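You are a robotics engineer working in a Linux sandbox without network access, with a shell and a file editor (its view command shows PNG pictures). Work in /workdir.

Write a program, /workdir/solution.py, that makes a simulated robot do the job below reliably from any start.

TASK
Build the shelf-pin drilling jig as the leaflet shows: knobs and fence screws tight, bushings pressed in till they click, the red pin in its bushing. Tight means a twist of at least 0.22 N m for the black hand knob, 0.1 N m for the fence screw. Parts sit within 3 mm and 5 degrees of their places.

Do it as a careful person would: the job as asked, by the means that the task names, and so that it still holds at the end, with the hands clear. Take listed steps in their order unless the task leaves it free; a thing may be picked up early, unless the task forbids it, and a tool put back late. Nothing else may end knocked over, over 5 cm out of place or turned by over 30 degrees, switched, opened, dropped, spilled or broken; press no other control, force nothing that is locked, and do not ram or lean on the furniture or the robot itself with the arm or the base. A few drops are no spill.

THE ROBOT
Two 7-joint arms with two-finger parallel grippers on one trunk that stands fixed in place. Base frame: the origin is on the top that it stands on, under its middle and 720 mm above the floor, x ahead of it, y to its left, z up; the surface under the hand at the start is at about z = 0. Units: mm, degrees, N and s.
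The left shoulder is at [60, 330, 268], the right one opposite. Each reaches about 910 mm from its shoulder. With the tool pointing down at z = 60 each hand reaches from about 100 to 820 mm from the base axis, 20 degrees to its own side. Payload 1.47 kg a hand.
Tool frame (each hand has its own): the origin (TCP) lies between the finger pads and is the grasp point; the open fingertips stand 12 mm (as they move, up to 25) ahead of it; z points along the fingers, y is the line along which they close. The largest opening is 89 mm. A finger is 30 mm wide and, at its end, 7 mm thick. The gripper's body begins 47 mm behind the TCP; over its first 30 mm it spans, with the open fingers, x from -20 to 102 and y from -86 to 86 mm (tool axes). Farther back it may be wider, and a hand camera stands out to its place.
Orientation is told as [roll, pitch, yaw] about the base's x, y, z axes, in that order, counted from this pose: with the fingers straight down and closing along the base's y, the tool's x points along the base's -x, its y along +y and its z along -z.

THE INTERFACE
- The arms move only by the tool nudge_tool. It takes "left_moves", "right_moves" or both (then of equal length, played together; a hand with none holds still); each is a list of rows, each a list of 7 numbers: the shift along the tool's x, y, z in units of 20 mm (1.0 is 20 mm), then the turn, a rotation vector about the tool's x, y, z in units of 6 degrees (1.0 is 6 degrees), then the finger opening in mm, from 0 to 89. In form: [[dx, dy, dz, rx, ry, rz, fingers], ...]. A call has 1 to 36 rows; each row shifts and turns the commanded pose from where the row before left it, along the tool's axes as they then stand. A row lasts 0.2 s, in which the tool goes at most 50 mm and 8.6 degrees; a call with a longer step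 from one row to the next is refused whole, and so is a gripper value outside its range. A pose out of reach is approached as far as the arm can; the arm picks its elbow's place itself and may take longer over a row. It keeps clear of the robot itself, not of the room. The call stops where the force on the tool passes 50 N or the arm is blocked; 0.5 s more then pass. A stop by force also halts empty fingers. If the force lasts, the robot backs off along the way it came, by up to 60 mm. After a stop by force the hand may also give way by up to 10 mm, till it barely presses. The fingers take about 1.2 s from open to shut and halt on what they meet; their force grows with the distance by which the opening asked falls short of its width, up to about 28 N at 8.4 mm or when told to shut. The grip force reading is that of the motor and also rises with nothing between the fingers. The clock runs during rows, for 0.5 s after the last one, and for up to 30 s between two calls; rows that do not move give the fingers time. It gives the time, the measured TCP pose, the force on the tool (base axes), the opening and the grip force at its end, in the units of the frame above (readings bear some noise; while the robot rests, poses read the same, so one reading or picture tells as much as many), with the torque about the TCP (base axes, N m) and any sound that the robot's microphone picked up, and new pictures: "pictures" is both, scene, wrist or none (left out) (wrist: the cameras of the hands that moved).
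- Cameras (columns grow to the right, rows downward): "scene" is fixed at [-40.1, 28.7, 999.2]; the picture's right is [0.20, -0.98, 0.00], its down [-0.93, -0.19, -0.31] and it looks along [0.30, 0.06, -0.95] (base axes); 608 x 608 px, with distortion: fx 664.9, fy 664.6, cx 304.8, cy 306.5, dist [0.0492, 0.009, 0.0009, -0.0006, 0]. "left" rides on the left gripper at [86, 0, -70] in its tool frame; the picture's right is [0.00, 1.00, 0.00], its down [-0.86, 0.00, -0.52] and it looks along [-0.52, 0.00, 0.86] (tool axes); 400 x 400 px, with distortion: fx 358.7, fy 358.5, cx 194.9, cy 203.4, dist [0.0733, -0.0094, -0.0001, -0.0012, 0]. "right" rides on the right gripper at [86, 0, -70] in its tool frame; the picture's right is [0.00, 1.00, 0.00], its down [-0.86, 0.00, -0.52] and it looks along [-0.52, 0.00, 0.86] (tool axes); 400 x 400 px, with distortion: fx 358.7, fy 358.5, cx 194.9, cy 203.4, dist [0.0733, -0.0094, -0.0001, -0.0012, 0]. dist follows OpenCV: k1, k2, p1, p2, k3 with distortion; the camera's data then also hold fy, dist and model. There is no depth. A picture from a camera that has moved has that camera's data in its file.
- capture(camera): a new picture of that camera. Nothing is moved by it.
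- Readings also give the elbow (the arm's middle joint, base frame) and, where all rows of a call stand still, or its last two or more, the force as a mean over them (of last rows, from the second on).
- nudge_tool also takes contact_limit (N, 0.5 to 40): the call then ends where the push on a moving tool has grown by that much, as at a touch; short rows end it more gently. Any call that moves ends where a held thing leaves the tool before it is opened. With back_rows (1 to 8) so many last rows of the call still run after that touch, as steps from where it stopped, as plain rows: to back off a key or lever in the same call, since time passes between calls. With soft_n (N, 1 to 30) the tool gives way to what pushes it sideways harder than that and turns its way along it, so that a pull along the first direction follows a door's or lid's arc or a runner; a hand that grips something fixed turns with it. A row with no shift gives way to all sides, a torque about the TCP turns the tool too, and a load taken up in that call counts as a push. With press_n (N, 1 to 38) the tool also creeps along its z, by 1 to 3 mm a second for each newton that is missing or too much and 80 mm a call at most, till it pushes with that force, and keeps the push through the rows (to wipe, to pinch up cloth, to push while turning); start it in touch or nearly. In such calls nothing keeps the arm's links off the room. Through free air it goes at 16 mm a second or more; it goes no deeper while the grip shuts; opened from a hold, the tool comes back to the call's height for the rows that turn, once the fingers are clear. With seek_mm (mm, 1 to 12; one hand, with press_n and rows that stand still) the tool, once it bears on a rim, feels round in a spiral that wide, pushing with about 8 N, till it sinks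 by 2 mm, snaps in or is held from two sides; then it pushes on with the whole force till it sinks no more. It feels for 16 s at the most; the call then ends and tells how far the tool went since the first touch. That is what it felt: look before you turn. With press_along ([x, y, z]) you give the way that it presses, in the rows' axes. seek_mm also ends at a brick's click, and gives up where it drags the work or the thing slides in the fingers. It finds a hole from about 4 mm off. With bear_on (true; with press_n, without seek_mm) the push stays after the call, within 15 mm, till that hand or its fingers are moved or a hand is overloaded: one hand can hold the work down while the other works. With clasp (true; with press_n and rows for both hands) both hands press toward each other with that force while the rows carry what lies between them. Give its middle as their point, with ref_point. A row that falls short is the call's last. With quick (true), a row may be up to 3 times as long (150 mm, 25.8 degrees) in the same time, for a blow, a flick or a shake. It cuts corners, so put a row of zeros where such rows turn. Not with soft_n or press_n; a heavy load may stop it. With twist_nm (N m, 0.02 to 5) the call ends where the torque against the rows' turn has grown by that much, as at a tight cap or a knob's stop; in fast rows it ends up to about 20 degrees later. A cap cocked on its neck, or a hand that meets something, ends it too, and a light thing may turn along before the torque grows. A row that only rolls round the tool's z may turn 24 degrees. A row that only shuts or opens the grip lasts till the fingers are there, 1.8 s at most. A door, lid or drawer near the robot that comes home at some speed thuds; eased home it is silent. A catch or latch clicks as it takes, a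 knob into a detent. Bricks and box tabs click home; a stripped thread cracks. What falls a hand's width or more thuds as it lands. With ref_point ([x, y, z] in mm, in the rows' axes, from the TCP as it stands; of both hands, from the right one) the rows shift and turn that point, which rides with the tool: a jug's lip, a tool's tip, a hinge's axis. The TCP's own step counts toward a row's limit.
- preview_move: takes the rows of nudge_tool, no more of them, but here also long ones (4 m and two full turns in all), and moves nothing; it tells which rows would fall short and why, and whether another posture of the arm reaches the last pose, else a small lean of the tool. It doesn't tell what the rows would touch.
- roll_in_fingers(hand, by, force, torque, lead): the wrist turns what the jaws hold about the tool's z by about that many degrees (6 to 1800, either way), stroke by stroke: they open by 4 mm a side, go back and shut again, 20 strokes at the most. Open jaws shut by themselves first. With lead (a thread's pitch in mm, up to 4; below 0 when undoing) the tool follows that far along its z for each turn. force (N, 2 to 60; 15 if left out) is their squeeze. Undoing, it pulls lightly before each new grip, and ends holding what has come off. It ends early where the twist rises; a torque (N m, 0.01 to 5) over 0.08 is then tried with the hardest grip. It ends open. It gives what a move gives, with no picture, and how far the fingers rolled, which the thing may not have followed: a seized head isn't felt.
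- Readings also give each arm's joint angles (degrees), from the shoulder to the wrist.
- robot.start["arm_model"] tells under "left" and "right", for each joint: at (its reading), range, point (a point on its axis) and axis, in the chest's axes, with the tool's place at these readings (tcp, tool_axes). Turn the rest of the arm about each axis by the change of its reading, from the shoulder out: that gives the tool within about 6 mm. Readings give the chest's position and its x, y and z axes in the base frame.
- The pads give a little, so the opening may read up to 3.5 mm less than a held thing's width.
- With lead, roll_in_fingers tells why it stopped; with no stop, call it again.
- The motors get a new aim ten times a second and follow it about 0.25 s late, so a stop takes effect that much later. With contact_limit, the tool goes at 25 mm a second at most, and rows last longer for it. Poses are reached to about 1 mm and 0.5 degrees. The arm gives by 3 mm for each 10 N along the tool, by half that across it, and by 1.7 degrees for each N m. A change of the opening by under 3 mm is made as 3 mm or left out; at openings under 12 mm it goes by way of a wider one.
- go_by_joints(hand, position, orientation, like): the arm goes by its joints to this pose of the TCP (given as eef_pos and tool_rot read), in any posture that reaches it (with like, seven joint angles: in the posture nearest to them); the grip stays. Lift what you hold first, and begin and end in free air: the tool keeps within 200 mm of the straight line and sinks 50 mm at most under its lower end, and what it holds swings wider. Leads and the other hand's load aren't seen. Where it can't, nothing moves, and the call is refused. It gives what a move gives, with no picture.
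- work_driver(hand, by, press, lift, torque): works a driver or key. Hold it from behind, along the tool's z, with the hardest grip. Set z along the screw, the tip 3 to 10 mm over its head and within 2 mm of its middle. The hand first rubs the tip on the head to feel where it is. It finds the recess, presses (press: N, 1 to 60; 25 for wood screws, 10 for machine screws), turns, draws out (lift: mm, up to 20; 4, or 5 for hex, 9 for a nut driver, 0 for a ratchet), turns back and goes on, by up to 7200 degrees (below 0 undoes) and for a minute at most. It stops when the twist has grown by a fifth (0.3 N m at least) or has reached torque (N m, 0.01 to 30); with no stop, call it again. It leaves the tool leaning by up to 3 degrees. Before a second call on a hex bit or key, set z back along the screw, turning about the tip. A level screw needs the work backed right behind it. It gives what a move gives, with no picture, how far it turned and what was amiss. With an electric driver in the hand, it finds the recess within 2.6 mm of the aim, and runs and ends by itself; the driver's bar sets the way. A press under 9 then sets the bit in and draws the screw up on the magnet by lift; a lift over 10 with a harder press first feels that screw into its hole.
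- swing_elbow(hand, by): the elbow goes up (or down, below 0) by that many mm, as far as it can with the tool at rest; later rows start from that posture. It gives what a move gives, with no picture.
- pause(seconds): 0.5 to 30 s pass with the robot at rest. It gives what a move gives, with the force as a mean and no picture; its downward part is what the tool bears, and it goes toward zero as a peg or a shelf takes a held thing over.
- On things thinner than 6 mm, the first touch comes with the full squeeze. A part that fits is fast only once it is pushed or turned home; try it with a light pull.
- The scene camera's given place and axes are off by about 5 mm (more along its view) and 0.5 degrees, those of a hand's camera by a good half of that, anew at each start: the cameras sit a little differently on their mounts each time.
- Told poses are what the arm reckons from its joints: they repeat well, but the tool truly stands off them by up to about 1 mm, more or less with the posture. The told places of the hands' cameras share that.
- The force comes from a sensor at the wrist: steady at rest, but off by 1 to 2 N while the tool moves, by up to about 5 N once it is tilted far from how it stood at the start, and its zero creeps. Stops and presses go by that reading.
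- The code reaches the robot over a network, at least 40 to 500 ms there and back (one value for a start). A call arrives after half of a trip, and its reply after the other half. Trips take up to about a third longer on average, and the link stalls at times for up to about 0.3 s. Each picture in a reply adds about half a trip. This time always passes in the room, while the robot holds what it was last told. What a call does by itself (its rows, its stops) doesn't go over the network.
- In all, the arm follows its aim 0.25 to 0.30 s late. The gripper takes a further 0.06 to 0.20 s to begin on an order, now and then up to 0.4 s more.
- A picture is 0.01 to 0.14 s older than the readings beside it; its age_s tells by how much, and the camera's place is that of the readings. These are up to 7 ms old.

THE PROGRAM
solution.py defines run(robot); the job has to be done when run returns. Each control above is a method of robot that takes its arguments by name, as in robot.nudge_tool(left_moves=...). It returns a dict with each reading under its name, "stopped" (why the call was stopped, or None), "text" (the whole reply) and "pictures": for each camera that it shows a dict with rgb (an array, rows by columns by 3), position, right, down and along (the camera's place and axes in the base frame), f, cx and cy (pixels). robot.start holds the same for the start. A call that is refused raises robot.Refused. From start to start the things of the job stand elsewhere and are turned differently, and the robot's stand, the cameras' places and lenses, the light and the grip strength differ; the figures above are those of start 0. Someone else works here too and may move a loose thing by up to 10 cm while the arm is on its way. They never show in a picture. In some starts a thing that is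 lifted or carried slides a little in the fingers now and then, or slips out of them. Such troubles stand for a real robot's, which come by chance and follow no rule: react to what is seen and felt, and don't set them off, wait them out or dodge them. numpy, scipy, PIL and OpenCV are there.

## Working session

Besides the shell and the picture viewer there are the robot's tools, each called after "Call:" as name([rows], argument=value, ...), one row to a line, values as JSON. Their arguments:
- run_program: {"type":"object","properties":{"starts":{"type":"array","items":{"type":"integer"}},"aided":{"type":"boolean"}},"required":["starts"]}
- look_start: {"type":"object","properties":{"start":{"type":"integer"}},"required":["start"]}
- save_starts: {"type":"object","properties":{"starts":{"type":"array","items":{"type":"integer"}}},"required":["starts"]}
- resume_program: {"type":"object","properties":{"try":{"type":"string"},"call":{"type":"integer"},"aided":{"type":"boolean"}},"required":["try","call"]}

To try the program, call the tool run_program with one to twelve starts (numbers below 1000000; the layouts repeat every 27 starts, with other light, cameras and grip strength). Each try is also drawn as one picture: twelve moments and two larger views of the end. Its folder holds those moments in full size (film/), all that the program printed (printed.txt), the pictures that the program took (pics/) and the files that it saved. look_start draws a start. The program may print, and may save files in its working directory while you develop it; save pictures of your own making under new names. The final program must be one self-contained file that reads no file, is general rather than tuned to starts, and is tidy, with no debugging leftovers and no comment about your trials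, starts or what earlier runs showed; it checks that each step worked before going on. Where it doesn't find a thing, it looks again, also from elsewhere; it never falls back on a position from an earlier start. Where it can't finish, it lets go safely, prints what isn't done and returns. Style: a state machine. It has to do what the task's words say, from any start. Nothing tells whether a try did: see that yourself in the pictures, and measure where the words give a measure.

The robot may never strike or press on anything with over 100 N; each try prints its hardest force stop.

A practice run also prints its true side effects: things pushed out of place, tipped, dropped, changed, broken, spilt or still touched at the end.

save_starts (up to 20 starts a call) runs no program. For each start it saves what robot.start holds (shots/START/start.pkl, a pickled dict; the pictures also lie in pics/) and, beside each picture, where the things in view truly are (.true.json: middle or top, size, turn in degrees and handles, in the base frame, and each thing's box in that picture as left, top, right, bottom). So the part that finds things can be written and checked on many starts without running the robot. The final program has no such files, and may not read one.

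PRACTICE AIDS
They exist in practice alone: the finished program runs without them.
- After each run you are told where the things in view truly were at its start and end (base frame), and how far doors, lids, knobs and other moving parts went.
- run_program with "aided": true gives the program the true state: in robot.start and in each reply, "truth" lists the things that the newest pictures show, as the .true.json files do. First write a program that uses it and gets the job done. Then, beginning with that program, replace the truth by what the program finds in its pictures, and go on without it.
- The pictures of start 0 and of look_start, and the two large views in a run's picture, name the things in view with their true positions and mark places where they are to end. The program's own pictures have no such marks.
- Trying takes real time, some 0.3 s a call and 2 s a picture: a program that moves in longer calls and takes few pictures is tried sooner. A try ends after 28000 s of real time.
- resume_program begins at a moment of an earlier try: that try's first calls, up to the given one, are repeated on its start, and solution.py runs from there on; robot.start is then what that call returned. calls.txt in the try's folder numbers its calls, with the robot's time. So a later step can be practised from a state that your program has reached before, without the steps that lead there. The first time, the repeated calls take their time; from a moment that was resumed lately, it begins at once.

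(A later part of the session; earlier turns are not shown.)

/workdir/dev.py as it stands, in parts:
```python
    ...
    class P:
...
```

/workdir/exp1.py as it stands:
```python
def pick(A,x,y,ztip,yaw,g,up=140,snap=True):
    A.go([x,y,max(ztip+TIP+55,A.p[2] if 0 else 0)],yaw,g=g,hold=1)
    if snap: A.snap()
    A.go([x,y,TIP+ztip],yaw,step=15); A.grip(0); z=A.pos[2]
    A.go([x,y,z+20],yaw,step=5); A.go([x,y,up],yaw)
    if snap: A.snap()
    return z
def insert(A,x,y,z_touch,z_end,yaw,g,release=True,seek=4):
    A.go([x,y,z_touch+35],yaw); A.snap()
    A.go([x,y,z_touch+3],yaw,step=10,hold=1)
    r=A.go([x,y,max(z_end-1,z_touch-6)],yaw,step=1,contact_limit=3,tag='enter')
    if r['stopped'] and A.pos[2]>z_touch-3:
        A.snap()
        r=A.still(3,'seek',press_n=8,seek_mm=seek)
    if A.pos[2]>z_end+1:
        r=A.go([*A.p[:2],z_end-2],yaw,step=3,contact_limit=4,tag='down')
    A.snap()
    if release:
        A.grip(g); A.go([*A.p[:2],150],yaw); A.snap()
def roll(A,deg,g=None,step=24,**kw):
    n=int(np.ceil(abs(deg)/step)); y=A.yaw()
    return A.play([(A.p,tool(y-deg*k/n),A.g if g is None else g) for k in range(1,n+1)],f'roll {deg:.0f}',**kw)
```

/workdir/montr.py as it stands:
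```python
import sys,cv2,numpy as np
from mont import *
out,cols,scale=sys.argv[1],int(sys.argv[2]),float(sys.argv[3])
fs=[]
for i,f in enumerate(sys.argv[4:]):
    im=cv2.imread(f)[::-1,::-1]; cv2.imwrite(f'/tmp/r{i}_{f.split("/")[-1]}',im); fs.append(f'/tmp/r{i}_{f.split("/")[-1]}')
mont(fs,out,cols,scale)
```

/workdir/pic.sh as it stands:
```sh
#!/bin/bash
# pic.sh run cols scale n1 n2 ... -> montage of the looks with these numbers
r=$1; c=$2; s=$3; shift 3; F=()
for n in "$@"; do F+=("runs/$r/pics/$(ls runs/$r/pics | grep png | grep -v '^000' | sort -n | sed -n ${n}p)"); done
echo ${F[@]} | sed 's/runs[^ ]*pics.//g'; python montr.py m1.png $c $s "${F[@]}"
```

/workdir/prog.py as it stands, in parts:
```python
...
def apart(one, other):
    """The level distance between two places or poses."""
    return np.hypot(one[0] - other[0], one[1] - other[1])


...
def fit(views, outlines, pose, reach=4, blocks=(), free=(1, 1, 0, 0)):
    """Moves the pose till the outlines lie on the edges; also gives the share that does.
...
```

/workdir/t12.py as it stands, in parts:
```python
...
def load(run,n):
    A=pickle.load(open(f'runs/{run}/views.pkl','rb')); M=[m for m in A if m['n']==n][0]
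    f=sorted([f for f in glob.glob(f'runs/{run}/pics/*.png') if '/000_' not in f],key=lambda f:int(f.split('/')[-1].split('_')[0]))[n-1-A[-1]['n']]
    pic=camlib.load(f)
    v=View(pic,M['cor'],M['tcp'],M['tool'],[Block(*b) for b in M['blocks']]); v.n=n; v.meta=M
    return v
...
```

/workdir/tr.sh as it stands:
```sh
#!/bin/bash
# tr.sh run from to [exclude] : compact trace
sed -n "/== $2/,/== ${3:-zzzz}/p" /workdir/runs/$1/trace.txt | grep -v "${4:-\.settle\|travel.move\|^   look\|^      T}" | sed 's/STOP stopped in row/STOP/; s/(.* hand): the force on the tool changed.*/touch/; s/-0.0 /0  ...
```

View /workdir/runs/059_start291/film.png

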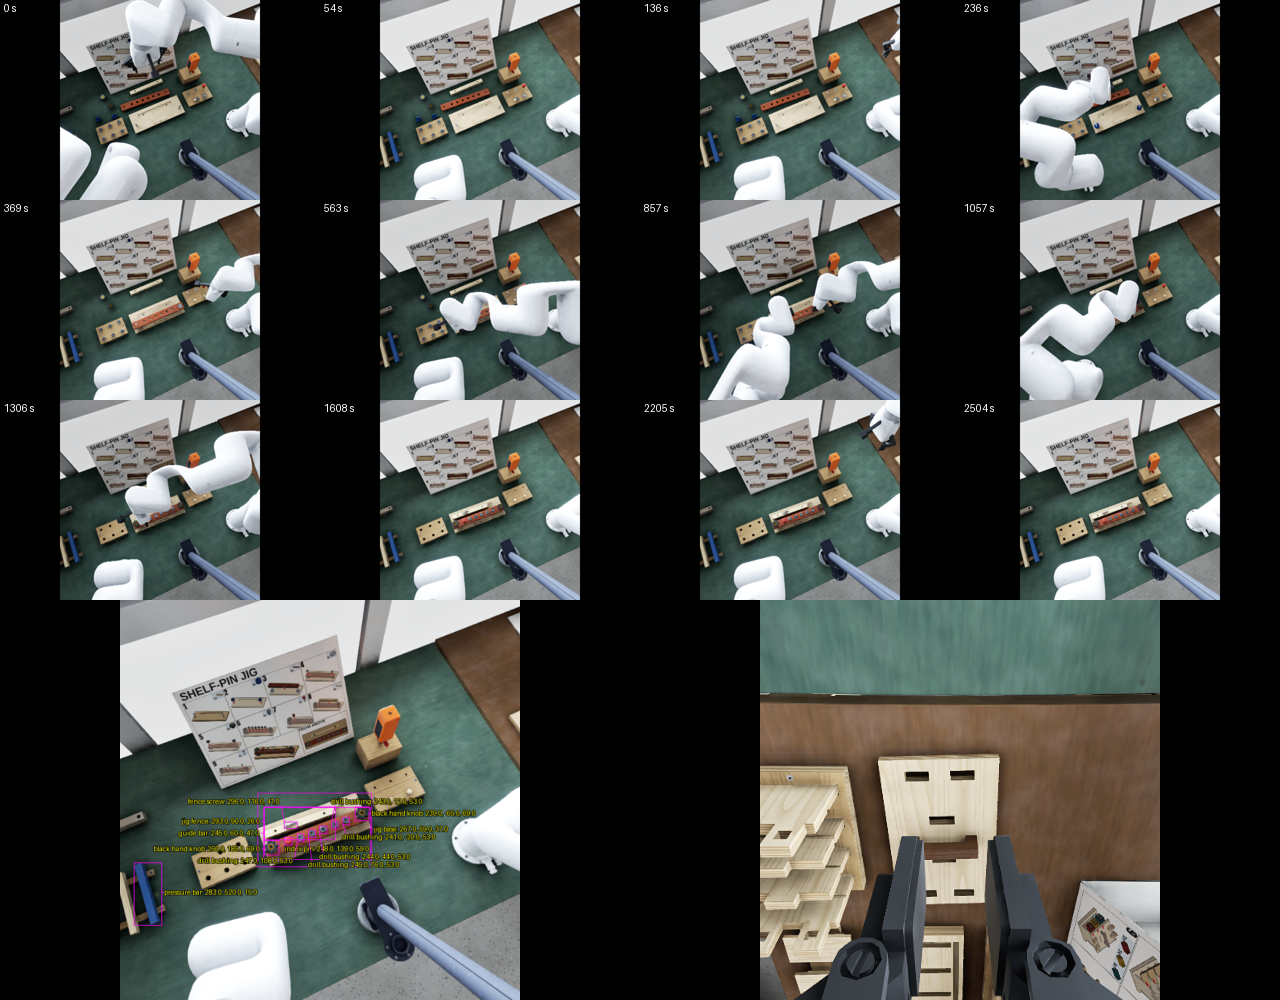

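```bash
cd /workdir && W=170 ./tr.sh 059_start290 "fit guide bar 1" "fit washer 1" "\.settle\|travel.move\|T drill\|T fender\|T index\|T black\|T fence\|T jig sp" | head -70; ./pic.sh 059_start291 4 1 106 107 108 110
```

```text
== fit guide bar 1 call 116 t 234.4
   look 36
   fit sight_jig [36] [269.17 59.38 0.39 18.00] d [-0.93 -0.03 0.05] 1.00
   fit sight_jig [36] [269.17 59.38 0.39 18.00] d [-0.00 0.00 -0.00] 1.00
   look 37
   look 38
   fit guide bar/examine [37, 38] [382.68 55.97 -0.55 18.00] d [-0.48 0.17 -0.00] 1.00
#123 242 l settle.move [382.8 56.5 50.8] y-90.8 w 46.8 J[31 9 -3]  
#127 248 l pinch.slide [383.4 55.4 29.0] y-90.8 w 46.8 J[31 9 -4]  
#128 250 l pinch.grip [383.4 55.3 29.2] y-90.8 Tz-0.07 w 36.0 J[31 9 -4]  
#129 252 l lift.slide [383.5 55.8 54.5] y-90.8 F[0 -0.1 -1.9] w 36.0 J[31 9 -3]  
      T guide bar [248.0, 61.0, 140.0] -89.0 0
   look 39
   fit sight_jig [39] [269.46 58.95 0.44 18.00] d [0.29 -0.43 0.05] 1.00
   fit sight_jig [39] [269.46 58.95 0.44 18.00] d [-0.00 0.00 -0.00] 1.00
   fit held [39] [247.23 59.51 0.90 149.05] d [0.00 0.00 0.04] 0.93
   fit held [39] [247.23 59.51 0.90 149.05] d [0.00 0.00 0.04] 0.93
   fit held [39] [247.22 59.51 0.90 148.98] d [-0.01 -0.00 0.04] 0.80
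#132 256 l settle.move [248.6 58.0 112.8] y-89.8 F[-0.3 0.1 -1.0] w 36.0 J[39 17 7]  
#133 260 l insert.slide [248.6 57.8 102.1] y-89.8 w 36.0 J[38 18 7]  STOP 16 touch
#134 261 l insert.slide [248.5 58.3 106.8] y-89.8 F[-0.1 0.1 -1.5] w 36.0 J[38 17 7]  
#135 262 l settle.move [249.7 58.4 106.4] y-89.8 F[0 0.1 -1.1] w 36.0 J[38 17 7]  
#136 264 l insert.slide [249.4 58.2 102.1] y-89.9 Tz-0.03 w 36.0 J[38 17 7]  STOP 7 touch
#137 266 l insert.slide [249.2 58.6 105.6] y-89.9 F[0 -0.2 -1.2] w 36.0 J[38 18 7]  
#138 267 l settle.move [248.9 59.7 106.5] y-89.4 F[-0.2 0 -1.2] w 36.0 J[38 18 7]  
#143 272 l insert.slide [248.8 59.2 102.0] y-89.9 F[-0.2 0.1 -1.3] w 36.0 J[38 18 7]  STOP 8 touch
#144 274 l insert.slide [248.7 59.6 106.1] y-89.9 F[0.1 0.3 -1.2] w 36.0 J[38 17 8]  
#145 275 l settle.move [246.7 58.9 106.1] y-89.9 F[-0.2 0.3 -1.5] w 36.0 J[38 18 7]  
#150 281 l insert.slide [247.3 59.0 101.1] y-89.9 F[-0.1 0.1 -1.1] w 36.0 J[38 18 7]  STOP 9 touch
#151 282 l insert.slide [247.3 58.3 106.2] y-89.8 F[-0.4 0.5 -1.3] w 36.0 J[38 18 8]  
#152 283 l settle.move [247.4 57.7 105.8] y-89.6 F[0.8 -0.2 -1.1] w 36.0 J[38 18 8]  
#153 285 l insert.slide [247.9 57.6 102.2] y-89.6 F[-0.1 1.9 1.3] w 36.0 J[38 18 7]  STOP 8 touch
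#154 286 l insert.slide [247.4 57.9 106.1] y-89.6 F[-0.2 0.4 -1.8] w 36.0 J[38 18 8]  
#155 288 l settle.move [247.7 56.9 105.7] y-89.6 F[-0.2 0.3 -1.6] w 36.0 J[38 18 8]  
#160 293 l insert.slide [247.7 57.2 103.1] y-89.7 F[-0.5 0.3 -1.1] w 36.0 J[38 18 7]  STOP 7 touch
#161 294 l insert.slide [247.6 57.3 105.9] y-89.7 F[0 0.1 -1.7] w 36.0 J[38 18 8]  
#162 295 l settle.move [250.2 57.0 106.4] y-89.7 F[-0.1 -0.1 -1.6] w 36.0 J[38 18 7]  
#167 302 l insert.slide [249.0 57.4 102.5] y-89.9 F[-0.2 0 -1.3] w 36.0 J[38 18 7]  STOP 7 touch
#168 303 l insert.slide [248.4 58.1 105.5] y-89.9 F[-0.1 0.3 -1.2] w 36.0 J[38 18 7]  
#169 304 l settle.move [250.1 59.7 106.1] y-89.9 F[-0.1 -0.1 -1.0] w 36.0 J[38 18 7]  
#172 308 l insert.slide [249.8 59.8 103.1] y-90.0 F[0.1 0.2 -1.0] w 36.0 J[38 18 7]  STOP 6 touch
#173 309 l insert.slide [249.5 60.2 106.1] y-89.9 F[0.1 0.1 -1.0] w 36.0 J[38 18 7]  
#174 310 l settle.move [247.1 60.1 106.6] y-89.4 F[0.4 0.3 -1.2] w 36.0 J[38 18 8]  
#175 312 l insert.slide [247.8 59.3 102.2] y-89.5 Tz-0.05 w 36.0 J[38 19 8]  STOP 8 touch
#176 313 l insert.slide [247.5 59.8 106.5] y-89.4 F[0.2 0 -1.6] w 36.0 J[38 18 8]  
#177 314 l settle.move [245.5 58.9 105.9] y-89.9 F[0.1 0.2 -1.3] w 36.0 J[38 18 8]  
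#181 319 l insert.slide [247.2 58.0 101.9] y-89.9 F[1.1 0.5 0.0] w 36.0 J[38 19 8]  STOP 9 touch
#182 320 l insert.slide [245.8 58.7 105.5] y-89.9 F[0.3 0.2 -1.0] w 36.0 J[38 19 8]  
#183 322 l settle.move [246.5 56.6 106.7] y-89.4 F[0 0.4 -1.3] w 36.0 J[38 19 8]  
#188 327 l insert.slide [247.2 56.7 103.2] y-89.9 F[-0.1 0.2 -1.1] w 36.0 J[37 19 8]  STOP 7 touch
#189 328 l insert.slide [247.0 56.1 106.0] y-89.9 F[0 0.3 -1.4] w 36.0 J[38 19 8]  
#190 330 l settle.move [249.1 56.1 106.1] y-89.9 F[-0.1 0.4 -1.1] w 36.0 J[37 19 7]  
#191 332 l insert.slide [249.1 55.8 103.4] y-89.9 Tz0.03 w 36.0 J[37 19 8]  STOP 6 touch
#192 333 l insert.slide [248.9 56.3 106.3] y-89.9 F[0.2 0.3 -1.0] w 36.0 J[37 19 8]  
#193 334 l settle.move [250.8 58.4 106.3] y-89.4 w 36.0 J[37 19 8]  
#198 339 l insert.slide [250.5 56.5 103.3] y-89.9 F[-0.2 0 1.0] Tz-0.05 w 36.0 J[37 19 8]  STOP 7 touch
#199 340 l insert.slide [249.9 57.3 106.3] y-89.9 F[0.1 0.6 -1.2] w 36.0 J[37 19 8]  
!! fit guide bar 1 Trouble('the guide bar does not go in')
#200 342 l free_hands.slide [250.3 57.8 160.4] y-89.9 F[-0.4 0.3 -1.3] w 36.0 J[37 18 9]  
== fit guide bar 1 call 201 t 346.9
      T jig base [269.0, 60.0, 37.0] -90.0 0
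   look 40
   fit sight_jig [40] [268.95 59.15 0.39 18.00] d [-0.51 0.20 -0.05] 1.00
   fit sight_jig [40] [268.95 59.15 0.39 18.00] d [0.00 -0.00 0.00] 1.00
   fit held [40] [247.79 59.84 0.54 148.90] d [-0.02 -0.04 0.13] 0.92
#204 353 l settle.move [247.2 58.4 113.1] y-89.8 F[0 0.5 -1.1] w 36.0 J[36 21 9]  
#209 362 l insert.slide [247.4 58.6 97.3] y-89.8 F[0.4 0.2 -1.2] w 36.0 J[35 21 8]  
#210 365 l insert.slide [248.0 58.1 67.0] y-89.8 F[0.2 0.3 2.4] Tz0.05 w 36.0 J[34 22 6]  STOP 12 touch
#211 366 l let_go.grip [248.0 58.1 66.9] y-89.8 w 45.6 J[34 22 6]  
#212 368 l let_go.slide [247.7 58.3 87.3] y-89.8 w 45.6 J[34 22 8]  
806_left.png 808_left.png 815_left.png 825_left.png
```

View /workdir/m1.png

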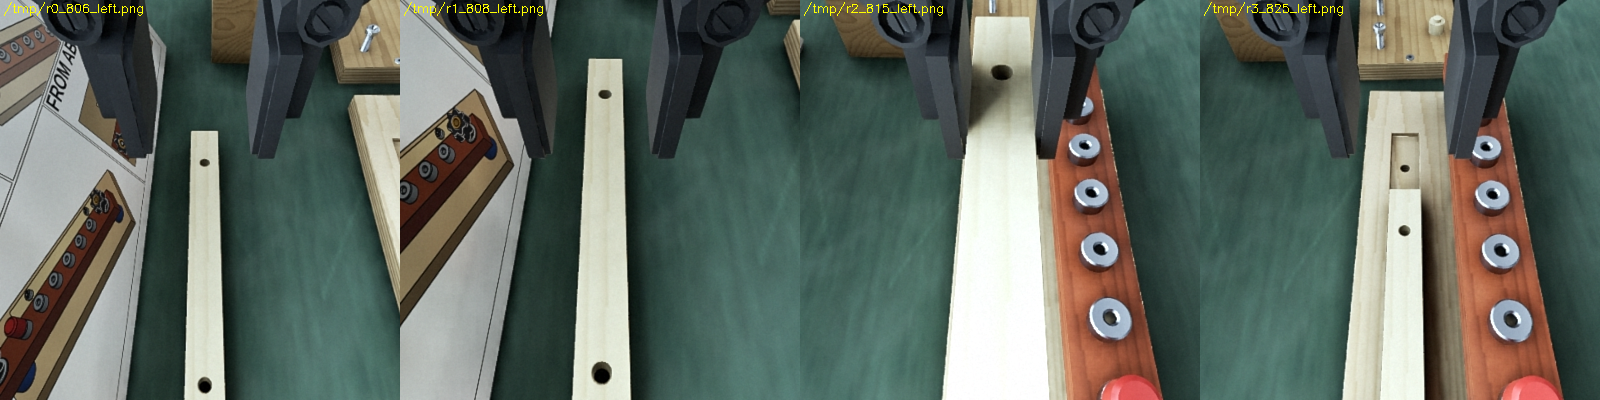

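```bash
cd /workdir && for r in $(ls runs); do f=runs/$r/trace.txt; [ -f $f ] || continue; grep -q "DROP" $f && continue; n=$(grep -c "^==" $f); s=$(grep "^!!" $f | sed "s/.*Trouble(//; s/.*OutOfReach(//; s/the //g; s/has slipped from fingers/SLIP/; s/[')\"]//g" | uniq -c | awk '{$1=($1>1?$1"x":""); printf "%s;",$0}' | cut -c1-220); [ $n -gt 25 ] && echo "$r $n $s"; done; cat t40.py
```

```text
031_start56 29  left hand was stopped on its way; fence is lost;5x right hand did not get to its place;
031_start62 30 2x washer is not where it was; jig is not where it was; screw is not on its seat; screw is not where it was; no screw is in sight; fingers missed screw;
031_start70 29  left hand was stopped on its way; fence is lost;5x right hand did not get to its place;
031_start77 32  washer does not get to trays corner; fingers missed knob; no knob is in sight;
033_start81 32  knob is not where it was;2x screw is not where it was;
033_start83 30  left hand did not get to its place;
033_start87 34  left hand did not get to its place; right hand did not get to its place; left hand did not get to its place; right hand did not get to its place;5x right hand was stopped on its way;
033_start88 33  washer is not where it was;5x driver does not go in;
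033_start91 29  spacer SLIP; fingers missed leaning washer; left hand did not get to its place; right hand did not get to its place; bushing SLIP;3x no bushing is in sight; right hand did not get to its place; no bushing is in sight;
038_start172 31  right hand did not get to its place; leaning washer does not go in;
038_start181 32 7x screw is not tight;
045_start167 29 
045_start170 29 
045_start175 30  fingers do not get round guide bar;
048_start168 29 
048_start169 29 
048_start171 29 
048_start174 31 2x fence SLIP;
049_start191 29 
049_start192 34  fingers missed leaning washer;2x bushing SLIP; fingers do not get round bushing; bushing is not where it was;
049_start199 29 
049_start200 26  bushing SLIP; right hand did not get to its place; left hand did not get to its place; bushing is not where it was;3x right hand did not get to its place;
049_start204 30  guide bar does not go in;
049_start206 29 
049_start247 34 7x drivers stand is not where it was;
056_start261 38 2x fingers do not get round spacer;2x spacer has slipped (put; knob has slipped (put;3x bushing has slipped (put; left hand was stopped on its way;10x fingers missed bushing;
058_start262 31  knob has slipped (put; left hand has no room by leaflet; bushing has slipped (put; pin has slipped (put; screw has slipped (put; fingers missed screw; screw is not where it was;
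059_start247 30  fingers missed spacer;
059_start290 30  guide bar does not go in;
059_start291 34 2x screw is not on its seat;8x screw is not where it was; no screw is in sight; screw is not where it was;
059_start292 30  bushing SLIP;
059_start293 29 
059_start294 30  fingers missed knob;
059_start295 30  fingers missed spacer;
059_start296 30  fingers do not get round guide bar;
import re,os,numpy as np
names={'spacer':'jig spacer','guide bar':'guide bar','washer':'fender washer','leaning washer':'fender washer','knob':'black hand knob','bushing':'drill bushing','pin':'index pin','fence':'jig fence','screw':'fence screw'}
seen=set()
for r in sorted(os.listdir('runs')):
    f=f'runs/{r}/trace.txt'
    if not os.path.exists(f): continue
    L=open(f).read().split('\n'); out=[]
    for i,l in enumerate(L):
        m=re.search(r"the ([a-z ]+) has slipped",l)
        if not m or m[1] not in names: continue
        nat=not any('DROP' in x for x in L[max(0,i-4):i]); pos=[x for x in L[max(0,i-5):i] if x.startswith('#')]
        at=re.search(r'\[(\S+) (\S+) (\S+)\]',pos[-1]).groups() if pos else '???'
        old=[np.array(re.search(r'\[(.*)\]',x)[1].split(','),float) for x in L[:i] if x.startswith('      T '+names[m[1]])]
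        land=None
        for x in L[i+1:]:
            if x.startswith('#') and 'lift.slide' in x: break
            if x.startswith('      T '+names[m[1]]):
                c=np.array(re.search(r'\[(.*)\]',x)[1].split(','),float)
                if not any(np.linalg.norm(c-o)<6 for o in old) and c[2]<52: land=(*c.astype(int),x.split()[-1]); break
        out.append(f"{'N' if nat else 'i'} {m[1]} z{float(at[2]):.0f}->{','.join(map(str,land)) if land else None}")
    if out: print(r,'; '.join(out))
```

```bash
cd /workdir && python t40.py | tr ';' '\n' | grep " N \|^ N\|N [a-z]" ; cat runs/051_start259/printed.txt; W=200 ./tr.sh 059_start292 "press in bushing 3" "zzz" "\.settle\|^   look" | head -14
```

```text
033_start91 N spacer z56->344,349,10,0
 N bushing z160->132,355,8,80
 N spacer z161->222,-14,28,180
 N spacer z320->None
048_start174 N fence z161->None
 N fence z59->None
049_start189 N knob z60->456,233,14,53
 N knob z104->-90,91,17,90
049_start192 N bushing z74->None
 N bushing z160->303,283,32,80
049_start200 N bushing z160->None
056_start261 N spacer z217->153,363,10,0
 N spacer z160->-20,143,10,0
 N knob z218->None
 N bushing z217->141,282,13,0
 N bushing z218->126,395,13,0
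 N bushing z160->30,560,13,0
057_start262 N spacer z161->-70,119,10,0
058_start262 N knob z160->None
 N bushing z218->75,412,13,0
 N pin z218->243,-301,9,90
 N screw z217->157,-388,4,84
059_start292 N bushing z160->203,304,8,80
fit spacer 2: the fingers missed the spacer
start knob 1: the knob does not go in
start knob 1: the knob does not go in
press in bushing 2: the bushing has slipped from the fingers
press in bushing 6: the right hand did not get to its place
press in bushing 6: the bushing has slipped from the fingers
press in bushing 6: the bushing has slipped from the fingers
fit fence 1: the fence has slipped from the fingers
The jig is built.
== press in bushing 3 call 635 t 1142.9
#636 1146 l travel.move [255.3 363.5 159.9] y-90.0 w 28.9 J[8 -18 -16]  
#637 1147 l swing_out.take_posture [255.8 363.0 159.7] y-90.0 w 28.9 J[25 -33 -31]  
#638 1149 l travel.move [254.2 364.8 160.7] y-90.0 w 28.9 J[25 -33 -31]  
      T drill bushing [247.0, 12.0, 53.0] -91.0 0
#640 1150 l travel.move [254.0 364.2 108.3] y-90.1 w 28.9 J[22 -40 -39]  
   find bushing [81, 82] [254.3 364.8 0 33.0] 0.97*1.00
#642 1152 l settle.move [254.6 365.0 68.0] y-90.0 w 28.9 J[21 -47 -46]  
#645 1157 l pinch.slide [253.7 364.2 51.5] y-90.0 w 28.9 J[21 -50 -50]  
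#646 1158 l pinch.grip [253.7 364.3 51.6] y-90.0 w 17.9 J[21 -50 -50]  
#647 1161 l lift.slide [254.1 363.7 77.2] y-90.0 w 17.9 J[21 -45 -44]  
#648 1163 l travel.move [252.1 265.0 160.0] y-90.0 w 0 J[39 -20 -19]  STOP 6 (left hand): the held thing left the tool; the commanded pose is now the measured one
!! press in bushing 3 Trouble('the bushing has slipped from the fingers')
#649 1166 l travel.move [299.7 539.8 319.9] y-90.0 w 0 J[39 -46 -40]  
```

```bash
cd /workdir && ls -lat *.py *.txt | head -12; for r in 052 053 054 055; do echo "--- $r"; cut -c1-170 runs/${r}_start200/printed.txt | head -40; done; cat put.txt
```

```text
-rw-r--r-- 1 agent agent 105306 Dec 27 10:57 solution.py
-rw-r--r-- 1 agent agent  97804 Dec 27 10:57 prog.py
-rw-r--r-- 1 agent agent   1036 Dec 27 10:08 put.txt
-rw-r--r-- 1 agent agent    764 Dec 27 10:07 x4.py
-rw-r--r-- 1 agent agent    502 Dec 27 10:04 res.py
-rw-r--r-- 1 agent agent   7502 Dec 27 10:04 dev.py
-rw-r--r-- 1 agent agent    881 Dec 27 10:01 t42.py
-rw-r--r-- 1 agent agent    774 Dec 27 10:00 t41.py
-rw-r--r-- 1 agent agent   1187 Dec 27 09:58 t12.py
-rw-r--r-- 1 agent agent   1044 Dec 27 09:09 x3.py
-rw-r--r-- 1 agent agent   1356 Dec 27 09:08 t40.py
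-rw-r--r-- 1 agent agent   1724 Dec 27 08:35 t39.py
--- 052
calls 614 t 1230.8 cpu 0
--- 053
30 18 [(100.0, "e robot's body"), (100.0, "e robot's body")]
30 21 [(96.0, "e robot's body"), (101.0, "e robot's body")]
30 24 [(95.0, "e robot's body"), (102.0, "e robot's body")]
30 28 [(96.0, "e robot's body"), (104.0, "e robot's body")]
30 36 [(96.0, "e robot's body"), (107.0, "e robot's body")]
60 18 [(100.0, "e robot's body"), (100.0, "e robot's body")]
60 21 [(96.0, "e robot's body"), (99.0, "e robot's body")]
60 24 [(92.0, "e robot's body"), (99.0, "e robot's body")]
60 28 [(94.0, "e robot's body"), (101.0, "e robot's body")]
60 36 [(94.0, "e robot's body"), (103.0, "e robot's body")]
89 18 [(100.0, "e robot's body"), (100.0, "e robot's body")]
89 21 [(96.0, "e robot's body"), (96.0, "e robot's body")]
89 24 [(90.0, "e robot's body"), (90.0, "e robot's body")]
89 28 [(88.0, "e robot's body"), (91.0, "e robot's body")]
89 36 [(88.0, "e robot's body"), (91.0, "e robot's body")]
calls 634 t 1221.2 cpu 0
--- 054
press in bushing 6: the left hand did not get to its place
recover: the left hand was stopped on its way
recover: the bushing has slipped from the fingers
press in bushing 6: no bushing is in sight
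press in bushing 6: no bushing is in sight
press in bushing 6: no bushing is in sight
press in bushing 6: no bushing is in sight
press in bushing 6: no bushing is in sight
press in bushing 6: no bushing is in sight
press in bushing 6: no bushing is in sight
press in bushing 6: no bushing is in sight
press in bushing 6: no bushing is in sight
Not done: "press in bushing 6" and all that follows it.
calls 642 t 1365.3 cpu 60
--- 055
calls 617 t 1233.0 cpu 0
# experiment: put parts down at chosen places as if they had fallen there
_carry0=Builder.carry_to
PLACES={}
def _carry(b,hand,seat):
    if PLAN and seat.kind.name==PLAN[0][0] and seat not in PLACES:
        PLACES[seat]=1; _,how,a,c=PLAN.pop(0)
        if how=='col':
            column=(*SHOULDERS[hand.side],a); axes=turn(a-180)@DOWN@turn(-30,'y')
            b.travel(hand,(*spot(column,205,0),190),a-180); place=np.array([*spot(column,c,0),50.])
            hand.swing(place-70*axes[:,2],axes); hand.swing(place,axes)
        else: b.travel(hand,(a,c,75),hand.allowed_yaw((a,c),-180))
        b.let_go(hand); raise Trouble('the %s has slipped (put)'%seat.kind.name)
    return _carry0(b,hand,seat)
Builder.carry_to=_carry
Seat.__hash__=lambda s:id(s); Seat.__eq__=lambda s,o:s is o
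SKIP=('washer','tighten','drive','driver','fence')
PLAN=[('spacer','col',20,120),('spacer','xy',-20,140),('knob','col',60,125),('bushing','col',-30,110),('bushing','col',45,110),('bushing','xy',30,560),('pin','col',10,120),('screw','col',-30,115)]
```

```bash
cd /workdir && grep -l "press_n" e*.py x*.py exp1.py; ls runs | head -60 | tr '\n' ' '; echo; grep -l -i "washer\|pinch" runs/0[0-2]*/printed.txt | head -20
```

```text
e1.py
exp1.py
x1.py
exp1.py
002_start1 004_start0 005_start0 006_start0 007_start0 008_start0 009_start0 010_start0 011_start0 012_start0 013_start0 014_start0 015_start0 016_start0 017_start0 018_start0 019_start0 020_start0 021_start14 021_start21 021_start3 021_start4 021_start5 021_start9 022_start31 022_start40 023_start40 024_start1 024_start14 025_start1 025_start14 026_start31 027_start31 027_start40 028_start31 028_start40 029_start31 030_start31 031_start56 031_start62 031_start70 031_start77 032_start56 033_start81 033_start83 033_start87 033_start88 033_start91 033_start93 035_start108 035_start119 035_start124 036_start135 036_start139 036_start146 037_start139 037_start146 038_start166 038_start172 038_start176 
runs/009_start0/printed.txt
runs/021_start14/printed.txt
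runs/021_start21/printed.txt
runs/021_start3/printed.txt
runs/021_start4/printed.txt
runs/021_start5/printed.txt
runs/021_start9/printed.txt
runs/022_start31/printed.txt
runs/022_start40/printed.txt
runs/027_start31/printed.txt
runs/027_start40/printed.txt
runs/028_start40/printed.txt
```

```bash
cd /workdir && cat x1.py; echo ----; cat x2.py; echo; ls runs | sed -n 61,100p | tr '\n' ' '; echo; for r in runs/04[0-7]*; do echo "--- $r"; head -c 900 $r/printed.txt; done
```

```text
_states0=Builder.states
def _exp(b):
    seat=BUSHING_SEATS[1]; hand=b.right
    b.things.sort(key=lambda t:(t.kind is not BUSHING, apart(t.pose,(204,315))))
    pose=b.carry_to(hand,seat); offset=turn(hand.yaw)@DOWN@hand.load.offset; yaw=hand.yaw; rim=seat.rim
    def go(d): hand.settle(np.array([*(pose[:2]+d),rim+4])-offset,yaw)
    def rep(tag,d):
        print(tag,d,'at',np.round(hand.tcp[:2]+offset[:2]-pose[:2],1),'depth %.1f'%(rim-hand.tcp[2]-offset[2]),hand.reading('contact_force'),hand.reply['time_s'],(hand.reply['stopped'] or '')[:40]); hand.slide(rim+4-offset[2],3)
    def down(step,**k):
        P=np.linspace(hand.aim,[*hand.aim[:2],rim-7-offset[2]],int(11/step)+1)[1:]; hand.play([(p,hand.axes) for p in P],**k)
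    D=[(0,0),(1,0),(0,1),(-1,0),(0,-1),(1.5,1.5)]
    for d in D: go(d); down(0.8,contact_limit=2.5); rep('2.5',d)
    for d in D: go(d); down(0.8,contact_limit=10); rep('10',d)
    pose=b.carry_to(hand,seat)
    for d in D: go(d); down(0.8,contact_limit=10,soft_n=1); rep('soft',d)
    pose=b.carry_to(hand,seat)
    for d in D:
        go(d); down(0.8,contact_limit=2.5); t=hand.reply['time_s']
        hand.note(b.robot.nudge_tool(right_moves=[[0,0,0,0,0,0,0]]*2,press_n=6,seek_mm=3),lost=True); print(hand.reply['text'][:150],hand.reply['text'][-200:] if d==(1,0) else ''); rep('seek %.0f'%t,d)
    b.carry_to(hand,seat)
    raise SystemExit
Builder.fit_bushing=lambda b,seat:_exp(b)
----

# ---- practice experiment: let things go in mid-carry and photograph them
import json as _json
def _let_fall(b,hand,rng,goal):
    kind=hand.load.kind
    path=hand.line([((*hand.aim[:2],LOW),hand.yaw),((*goal,LOW),hand.yaw)],40)[:8]; k=rng.integers(0,min(4,len(path))); rows=[]
    for i,(place,axes) in enumerate(path+path[-1:]*2):
        rows.append([float(v) for v in (*(hand.axes.T@(place-hand.aim)/20),0,0,0,0 if i<k else 2*kind.size[0]+9)]); hand.aim=place
    hand.load=None; hand.opening=2*kind.size[0]+9
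    hand.note(b.robot.nudge_tool(**{f"{hand.side}_moves":rows}),True)
def _xstates(b):
    A=_st0(b); K=list(A)[:5]; A={k:A[k] for k in K}; rng=np.random.default_rng(int(abs(b.left.reading('eef_pos')[0])*10))
    def rain():
        for kind in (SPACER,SPACER,KNOB,KNOB,BUSHING,BUSHING,BUSHING,BUSHING,PIN,SCREW,SCREW,WASHER,FENCE):
            try:
                hand=b.hand_for(kind); b.fetch(hand,kind); _let_fall(b,hand,rng,b.jig[:2])
            except Trouble as e: print(kind.name,e); b.free_hands()
    def shoot():
        seen={}
        def snap(hand,place,h,yaw=ALONG):
            try: b.travel(hand,(*place[:2],h),yaw)
            except Trouble: return
            r=b.robot.capture(camera=hand.side); hand.look()
            for t in r.get('truth',[]):
                for k in [k for k in seen if k[0]==t['name'] and apart(k[1],t['centre'])<4]: del seen[k]
                seen[(t['name'],tuple(t['centre']))]=t
        for hand,places in ((b.left,((30,340),(80,420),(130,340),(130,130),(60,130),(-60,130))),(b.right,((110,-190),(10,-220),(-70,-150)))):
            b.use(hand,WIDE)
            for p in places: snap(hand,spot(b.bench,*p),HIGH)
        for t in list(seen.values()):
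            if t.get('tilt',0)>8 and 'driver' not in t['name']:
                c=t['centre']; hand=b.left if c[1]>0 else b.right
                if apart(c,SHOULDERS[hand.side])>200:
                    b.use(hand,45); snap(hand,c,LOW); snap(hand,c,110)
        _json.dump(list(seen.values()),open('landed.json','w'))
    return {**A,'rain':rain,'shoot':shoot}
_st0=Builder.states; Builder.states=_xstates

038_start181 039_start166 040_start176 041_start176 042_start176 043_start176 044_start176 045_start167 045_start170 045_start175 045_start193 046_start193 047_start193 048_start163 048_start168 048_start169 048_start171 048_start174 048_start220 049_start189 049_start191 049_start192 049_start199 049_start200 049_start204 049_start206 049_start247 050_start200 051_start257 051_start259 052_start200 053_start200 054_start200 055_start200 056_start261 057_start262 058_start262 059_start247 059_start290 059_start291 
--- runs/040_start176
washer [ 266.6 -183.9] tray [ 278.2 -194.8   -0.    18. ]
  yaw -105 room 5.0 from [ 266.05787525 -184.31577591   45.        ] to [ 280.85787525 -195.21577591   44.5       ] F [-0.3  0.1  0.1] None
washer [ 268.3 -184.9] tray [ 278.2 -194.8   -0.    18. ]
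  yaw -90 room 3.8 from [ 268.35787525 -184.51577591   44.7       ] to [ 279.65787525 -249.61577591   42.3       ] F [-0.1 -0.4  0.1] None
fit washer 2: the washer is not where it was
washer [ 271.4 -190. ] tray [ 278.6 -195.    -0.    18. ]
  yaw -90 room 7.8 from [ 271.45787525 -189.61577591   44.4       ] to [ 279.65787525 -194.91577591   44.4       ] F [-1.   0.3  2.7] None
washer [ 274.1 -191.6] tray [ 278.6 -195.    -0.    18. ]
  yaw -90 room 3.7 from [ 274.75787525 -191.31577591   44.5       ] to [ 280.55787525 -249.41577591   42.5       ] F [-1.1  1.2  3.1] None
fit washer 2: the washer is not where it was
washer [ 276.2 -195.5--- runs/041_start176
[ 266. -184.] 3 0 0 z 43.2 43.2 45.7 [-0.3 -0.2  0.6] [0.6 0.3 0.7] w 0.0 0.0
[ 267. -183.] 10 0 0 z 43.2 42.9 44.7 [-1.8  0.2  8.8] [-0.3  0.   1.2] w 0.0 0.0
[ 269. -181.] 25 0 0 z 43.0 42.8 43.3 [-1.  -2.7 19.9] [-5.6 -2.9 24.6] w 22.8 1.8
[ 274. -176.] 10 21 0 z 43.0 42.9 43.4 [-4.5  0.   9.1] [-2.9 -0.8 11.3] w 23.4 16.4
[ 276. -172.] 25 21 0 z 43.1 43.2 43.4 [-5.9 -2.3 26.7] [-8.4 -1.  28.5] w 23.4 23.4
[ 278. -169.] 8 0 25 z 47.0 46.9 48.3 [0.2 0.1 7.2] [-0.1 -1.4  4.5] w 0.0 0.0
[ 276. -165.] 20 0 25 z 47.1 47.0 47.4 [-0.7  0.4 21.6] [ 0.9 -1.2 21.9] w 21.7 0.0
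calls 307 t 645.3 cpu 4
--- runs/042_start176
no room [ 283. -190.]
   now [ 266.4 -183.7]
no room [ 280. -245.]
   now [ 266.5 -184. ]
no room [ 280. -200.]
   now [ 266.6 -183.7]
[ 255. -195.] z 42.4 to [-0.   0.3 -0.6] F [0.5 1.1 3.3]    now [ 255.  -194.9]
[ 280. -195.] z 42.5 to [ 0.1  0.7 -0.5] F [-0.5 -0.7  1.2]    now [ 279.4 -195.3]
[ 280. -150.] z 42.4 to [ 0.2 -0.4 -0.6] F [-0.8 -2.8  4.6]    now [ 281.4 -150.8]
[ 280. -195.] z 42.4 to [ 0.3  0.3 -0.4] F [-1.1 -0.4  1.2]    now [ 278.9 -193.3]
no room [ 256. -195.]
   now [ 278.8 -193.4]
no room [ 282. -195.]
   now [ 278.9 -193.4]
no room [ 280. -250.]
   now [ 278.9 -193.3]
no room [ 250. -256.]
   now [ 278.9 -193.3]
[ 280. -256.] z 42.5 to [ 0.2  0.2 -0.6] F [-2.5  1.1  4.6]    now [ 280.1 -254.9]
[ 280. -200.] z 40.3 to [  0.5 -54.8  -3.7] F [ 0.4 -2.4  0.9] stopped in row 5 (right hand): the force on the tool changed by as muccalls 282 t 578.1 cpu 5
--- runs/043_start176
t'); zz=[(t['centre'][2],t['tilt']) for t in r['truth'] if 'washer' in t['name'] and t['centre'][1]<-120]
              ~~~~~~~~~~~~~^^^^^^^^^^^
  File "solution.py", line 1782, in call
    log(f"#{S['n']} {r['time_s']:.0f} {h[0]} {names[1]}.{names[0]}",fm(r[h+'_eef_pos']),fm(r[h+'_tool_rot']),'F'+fm(r[h+'_contact_force']),'Tz%.2f'%r[h+'_wrist_torque'][2],'w',r[h+'_gripper_width'],'J'+fm(np.array(r[h+'_joint angles'])[[0,2,4]],0),r.get('heard',''),('STOP '+r['stopped'][:150]) if r['stopped'] else '')
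                                       ~^^^
TypeError: 'NoneType' object is not subscriptable

calls 196 t 436.4 cpu 0
--- runs/044_start176
[ 266. -184.] 15 22.5 F [-2.2 -3.5 15.7] d [1.6 1.  0.1] [2.  0.8 0.9] w 23.1 22.0 22.0 6.9 [(19.0, 0)] False
[ 269. -182.] 25 22.5 F [-2.4  0.7 21.6] d [ 3.2  3.2 -0.1] [2.5 2.2 0.5] w 24.8 22.4 22.4 23.8 [(19.0, 0)] False
[ 274. -177.] 35 22.5 F [-7.7 -4.5 35.2] d [2.6 2.7 0.5] [2.4 2.8 0.2] w 23.4 23.4 23.4 26.2 [(19.0, 0)] False
[ 278. -171.] 15 21 F [-1.7 -3.  16.1] d [1.4 1.2 0.2] [1.1 0.8 0.3] w 23.4 23.4 23.4 15.8 [(19.0, 0)] False
[ 278. -164.] 25 21 F [-5.4 -2.8 24.3] d [3.3 4.  0.2] [3.  3.7 0.2] w 23.4 23.4 23.4 15.4 [(19.0, 0)] False
[ 280. -165.] 35 21 F [-0.4  0.1  0.8] d [1.4 1.8 0.2] [1.2 1.6 3.4] w 23.4 23.4 23.4 16.1 [(22.0, 0)] True
[ 280. -163.] 20 23 F [-2.3 -1.5 14.9] d [2.4 1.9 0.3] [ 2.2  0.8 -0.2] w 23.4 31.5 23.4 2.5 [(19.0, 0)] False
[ 281. -162.] 30 23 F [ 0.3 -0.1  0.4] d [2.7 0.9 0.2] [1.9 0.6 3.9] w 23.4 23.4 23.4 7.1 [(23.0, 0)] True
[ 282. -161.] 30 22 F--- runs/045_start167
The jig is built.
calls 754 t 1405.6 cpu 23
--- runs/045_start170
The jig is built.
calls 741 t 1653.4 cpu 22
--- runs/045_start175
fit guide bar 1: the fingers do not get round the guide bar
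The jig is built.
calls 848 t 1734.9 cpu 32
--- runs/045_start193
fit washer 2: the left hand did not get to its place
fit washer 2: the right hand did not get to its place
fit washer 2: the left hand did not get to its place
fit washer 2: the right hand did not get to its place
fit washer 2: the left hand did not get to its place
fit washer 2: the right hand did not get to its place
fit washer 2: the left hand did not get to its place
Not done: "fit washer 2" and all that follows it.
calls 342 t 681.9 cpu 73
--- runs/046_start193
L [299.6 539.2 320.6] [-41.9 -31.7   0.7 130.8   0.2  80.6  48.5] [-20.9 256.1 545.1] None
R [ 301.9 -541.3  319.9] [ -26.   -31.7  -11.4  130.3   -6.1   81.  -125. ] [ -43.1 -291.1  543.9] None
[[-175.0, 175.0], [-116.0, 118.0], [-175.0, 175.0], [-3.0, 181.0], [-175.0, 175.0], [-95.0, 178.0], [-175.0, 175.0]]
left hand would fall short: row 24, 25, 26, 27, 28 (row 24: the arm would meet the other arm; short by 38.0 mm and 0.0 degrees; another posture of the arm reaches the last pose)
the left hand did not get to its place
L [ 206.2 -274.4  239.9] [-61.5 -58.5  96.6  69.9  58.5  94.8 109.1] [-15.   82.9 415.9] None
time_s: 297.1
left_eef_pos: [206.2, -274.4, 239.9]
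left_tool_rot: [0.1, -0.3, -120.0]
left_contact_force: [0.0, 0.0, 0.4]
left_wrist_torque: [0.01, 0.01, 0.0]
left_gripper_width: 35.6
left_finger_force: 0.0
left_joint angles: [-61.5, -58.5, 96.6, 69.9, 58.5, 94.8, 109.1]
left_--- runs/047_start193
right [ 301.9 -541.3  319.9] [ -37.8  -30.9   -2.5  130.3   -1.4   80.7 -129.9] [ -25.  -266.9  546. ] None
   (204, -274) -120 left hand would fall short: row 23, 24, 25, 26, 27, 28 (row 23: the arm would meet the other arm; short by 40.0 mm and 0.0 degrees; another posture of the arm reaches the last pose)
   (204, -274) -170 left hand would fall short: row 24, 25, 26, 27, 28 (row 24: the arm would meet the other arm; short by 26.0 mm and 0.0 degrees; no clear posture reaches the last pose from here; it does with the tool 
   (185, -300) -120 left hand would fall short: row 22, 23, 24, 25, 26, 27, 28, 29 (row 22: the arm would meet the other arm; short by 24.0 mm and 1.0 degrees; no clear posture reaches the last pose from here; it does wi
   (185, -300) -170 left hand would fall short: row 25, 26, 27, 28, 29 (row 25: the arm would meet the other arm; short by 34.0 mm and 0.0 degrees; 
```

```bash
cd /workdir && cat t12.py; cat drop.txt; cat > t43.py <<'E'
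import re,os,sys,numpy as np
from t12 import *
import prog as P
for r in sorted(os.listdir('runs'))[-26:]:
    f=f'runs/{r}/trace.txt'
    if not os.path.exists(f) or not os.path.exists(f'runs/{r}/views.pkl'): continue
    out=[]
    for l in open(f):
        m=re.match(r'   fit (fence|guide bar)/(is_seen_on|examine) \[([0-9, ]+)\] \[(.*?)\] d .* ([0-9.]+)$',l)
        if not m: continue
        kind=P.FENCE if m[1]=='fence' else P.BAR
        try: vs=[load(r,int(n)) for n in m[3].split(',')]
        except Exception as e: continue
        pose=np.array(m[4].split(),float)
        p,q=P.fit(vs,kind.outlines[1:],pose,2)
        out.append(f'{m[1][:3]}/{m[2][:2]} {m[5]} h{q:.2f} d{P.apart(p,pose):.1f}')
    if out: print(r,' | '.join(out))
E
python t43.py
```

```text
import pickle,json,glob,sys,cv2,numpy as np
from prog import *
import camlib
def load(run,n):
    A=pickle.load(open(f'runs/{run}/views.pkl','rb')); M=[m for m in A if m['n']==n][0]
    f=sorted([f for f in glob.glob(f'runs/{run}/pics/*.png') if '/000_' not in f],key=lambda f:int(f.split('/')[-1].split('_')[0]))[n-1-A[-1]['n']]
    pic=camlib.load(f)
    v=View(pic,M['cor'],M['tcp'],M['tool'],[Block(*b) for b in M['blocks']]); v.n=n; v.meta=M
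    return v
if __name__=='__main__':
    ims=[]
    for run,n in (('022_start40',34),('022_start40',33),('022_start31',46)):
        v=load(run,n)
        ys,zs=np.meshgrid(np.arange(-50,50,0.2),np.arange(-25,32,0.2))
        P=v.tcp+np.stack([0*ys+15,ys,zs],-1)@v.tool.T
        im=(np.clip(v.sample(v.rgb,P),0,1)**0.55*255).astype(np.uint8).copy()
        for y in range(-50,50,10): cv2.line(im,((y+50)*5,0),((y+50)*5,8),(255,255,0),1); cv2.putText(im,str(y),((y+50)*5,18),0,0.35,(255,255,0))
        for z in range(-20,32,10): cv2.line(im,(0,(z+25)*5),(500,(z+25)*5),(255,0,0),1); cv2.putText(im,str(z),(2,(z+25)*5-2),0,0.35,(255,255,0))
        ims.append(im); print(v.meta['width'])
    cv2.imwrite('m1.png',np.hstack(ims)[...,::-1])
DROP={'spacer':1,'knob':1,'bushing':0.6,'pin':1,'fence':1,'screw':1}; SKIP=('washer','tighten','drive')
049_start189 gui/ex 1.00 h1.00 d0.0 | gui/is 0.92 h0.88 d0.0
049_start191 gui/ex 0.98 h0.98 d0.0 | gui/is 0.92 h0.89 d0.0 | fen/ex 0.97 h0.98 d0.2 | fen/is 0.98 h1.00 d0.2
049_start192 gui/ex 0.99 h1.00 d0.0 | gui/is 0.93 h0.87 d0.0 | fen/ex 0.98 h0.94 d0.2 | fen/is 0.96 h1.00 d0.2
049_start199 gui/ex 0.98 h0.98 d0.0 | gui/is 0.94 h0.88 d0.0 | fen/ex 0.90 h0.86 d0.0 | fen/is 0.93 h0.88 d0.3
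049_start200 gui/ex 0.99 h1.00 d0.0 | gui/is 0.92 h0.88 d0.0
049_start204 gui/ex 1.00 h1.00 d0.0 | gui/is 0.90 h0.82 d0.0 | fen/ex 0.98 h0.94 d0.2 | fen/is 0.96 h0.94 d0.3
049_start206 gui/ex 0.99 h1.00 d0.0 | gui/is 0.93 h0.89 d0.0 | fen/ex 0.96 h0.81 d0.1 | fen/is 0.98 h0.94 d0.1
049_start247 gui/ex 0.98 h1.00 d0.0 | gui/is 0.95 h0.88 d0.0 | fen/ex 0.92 h0.92 d0.0 | fen/is 0.85 h1.00 d0.1
056_start261 gui/ex 0.97 h0.99 d0.0 | gui/is 0.91 h0.89 d0.0
058_start262 gui/ex 0.94 h1.00 d0.0 | gui/is 0.93 h0.90 d0.0 | fen/ex 0.98 h0.98 d0.1 | fen/is 0.94 h0.88 d0.3
059_start247 gui/ex 0.99 h0.98 d0.0 | gui/is 0.93 h0.89 d0.0 | fen/ex 0.96 h0.94 d0.0 | fen/is 0.94 h0.97 d0.2
059_start290 gui/ex 1.00 h1.00 d0.0 | gui/is 0.91 h0.89 d0.0 | fen/ex 0.93 h0.83 d0.1 | fen/is 0.95 h0.88 d0.2
059_start291 gui/ex 0.98 h0.99 d0.0 | gui/is 0.92 h0.87 d0.0 | fen/ex 0.91 h0.77 d0.1 | fen/is 0.52 h0.00 d0.0
059_start292 gui/ex 0.98 h0.96 d0.0 | gui/is 0.90 h0.85 d0.0 | fen/ex 0.92 h0.89 d0.2 | fen/is 0.96 h0.86 d0.4
059_start293 gui/ex 0.99 h0.99 d0.1 | gui/is 0.90 h0.87 d0.0 | fen/ex 0.92 h0.90 d0.1 | fen/is 0.90 h0.83 d0.3
059_start294 gui/ex 0.98 h1.00 d0.0 | gui/is 0.92 h0.90 d0.0 | fen/ex 0.88 h0.70 d0.2 | fen/is 0.94 h0.91 d0.2
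059_start295 gui/ex 0.99 h0.99 d0.0 | gui/is 0.93 h0.90 d0.0 | fen/ex 0.99 h0.95 d0.1 | fen/is 0.97 h1.00 d0.2
059_start296 gui/ex 0.98 h0.99 d0.0 | gui/ex 1.00 h1.00 d0.0 | gui/is 0.87 h0.78 d0.0 | fen/ex 0.93 h0.80 d0.3 | fen/is 0.98 h0.94 d0.3
```

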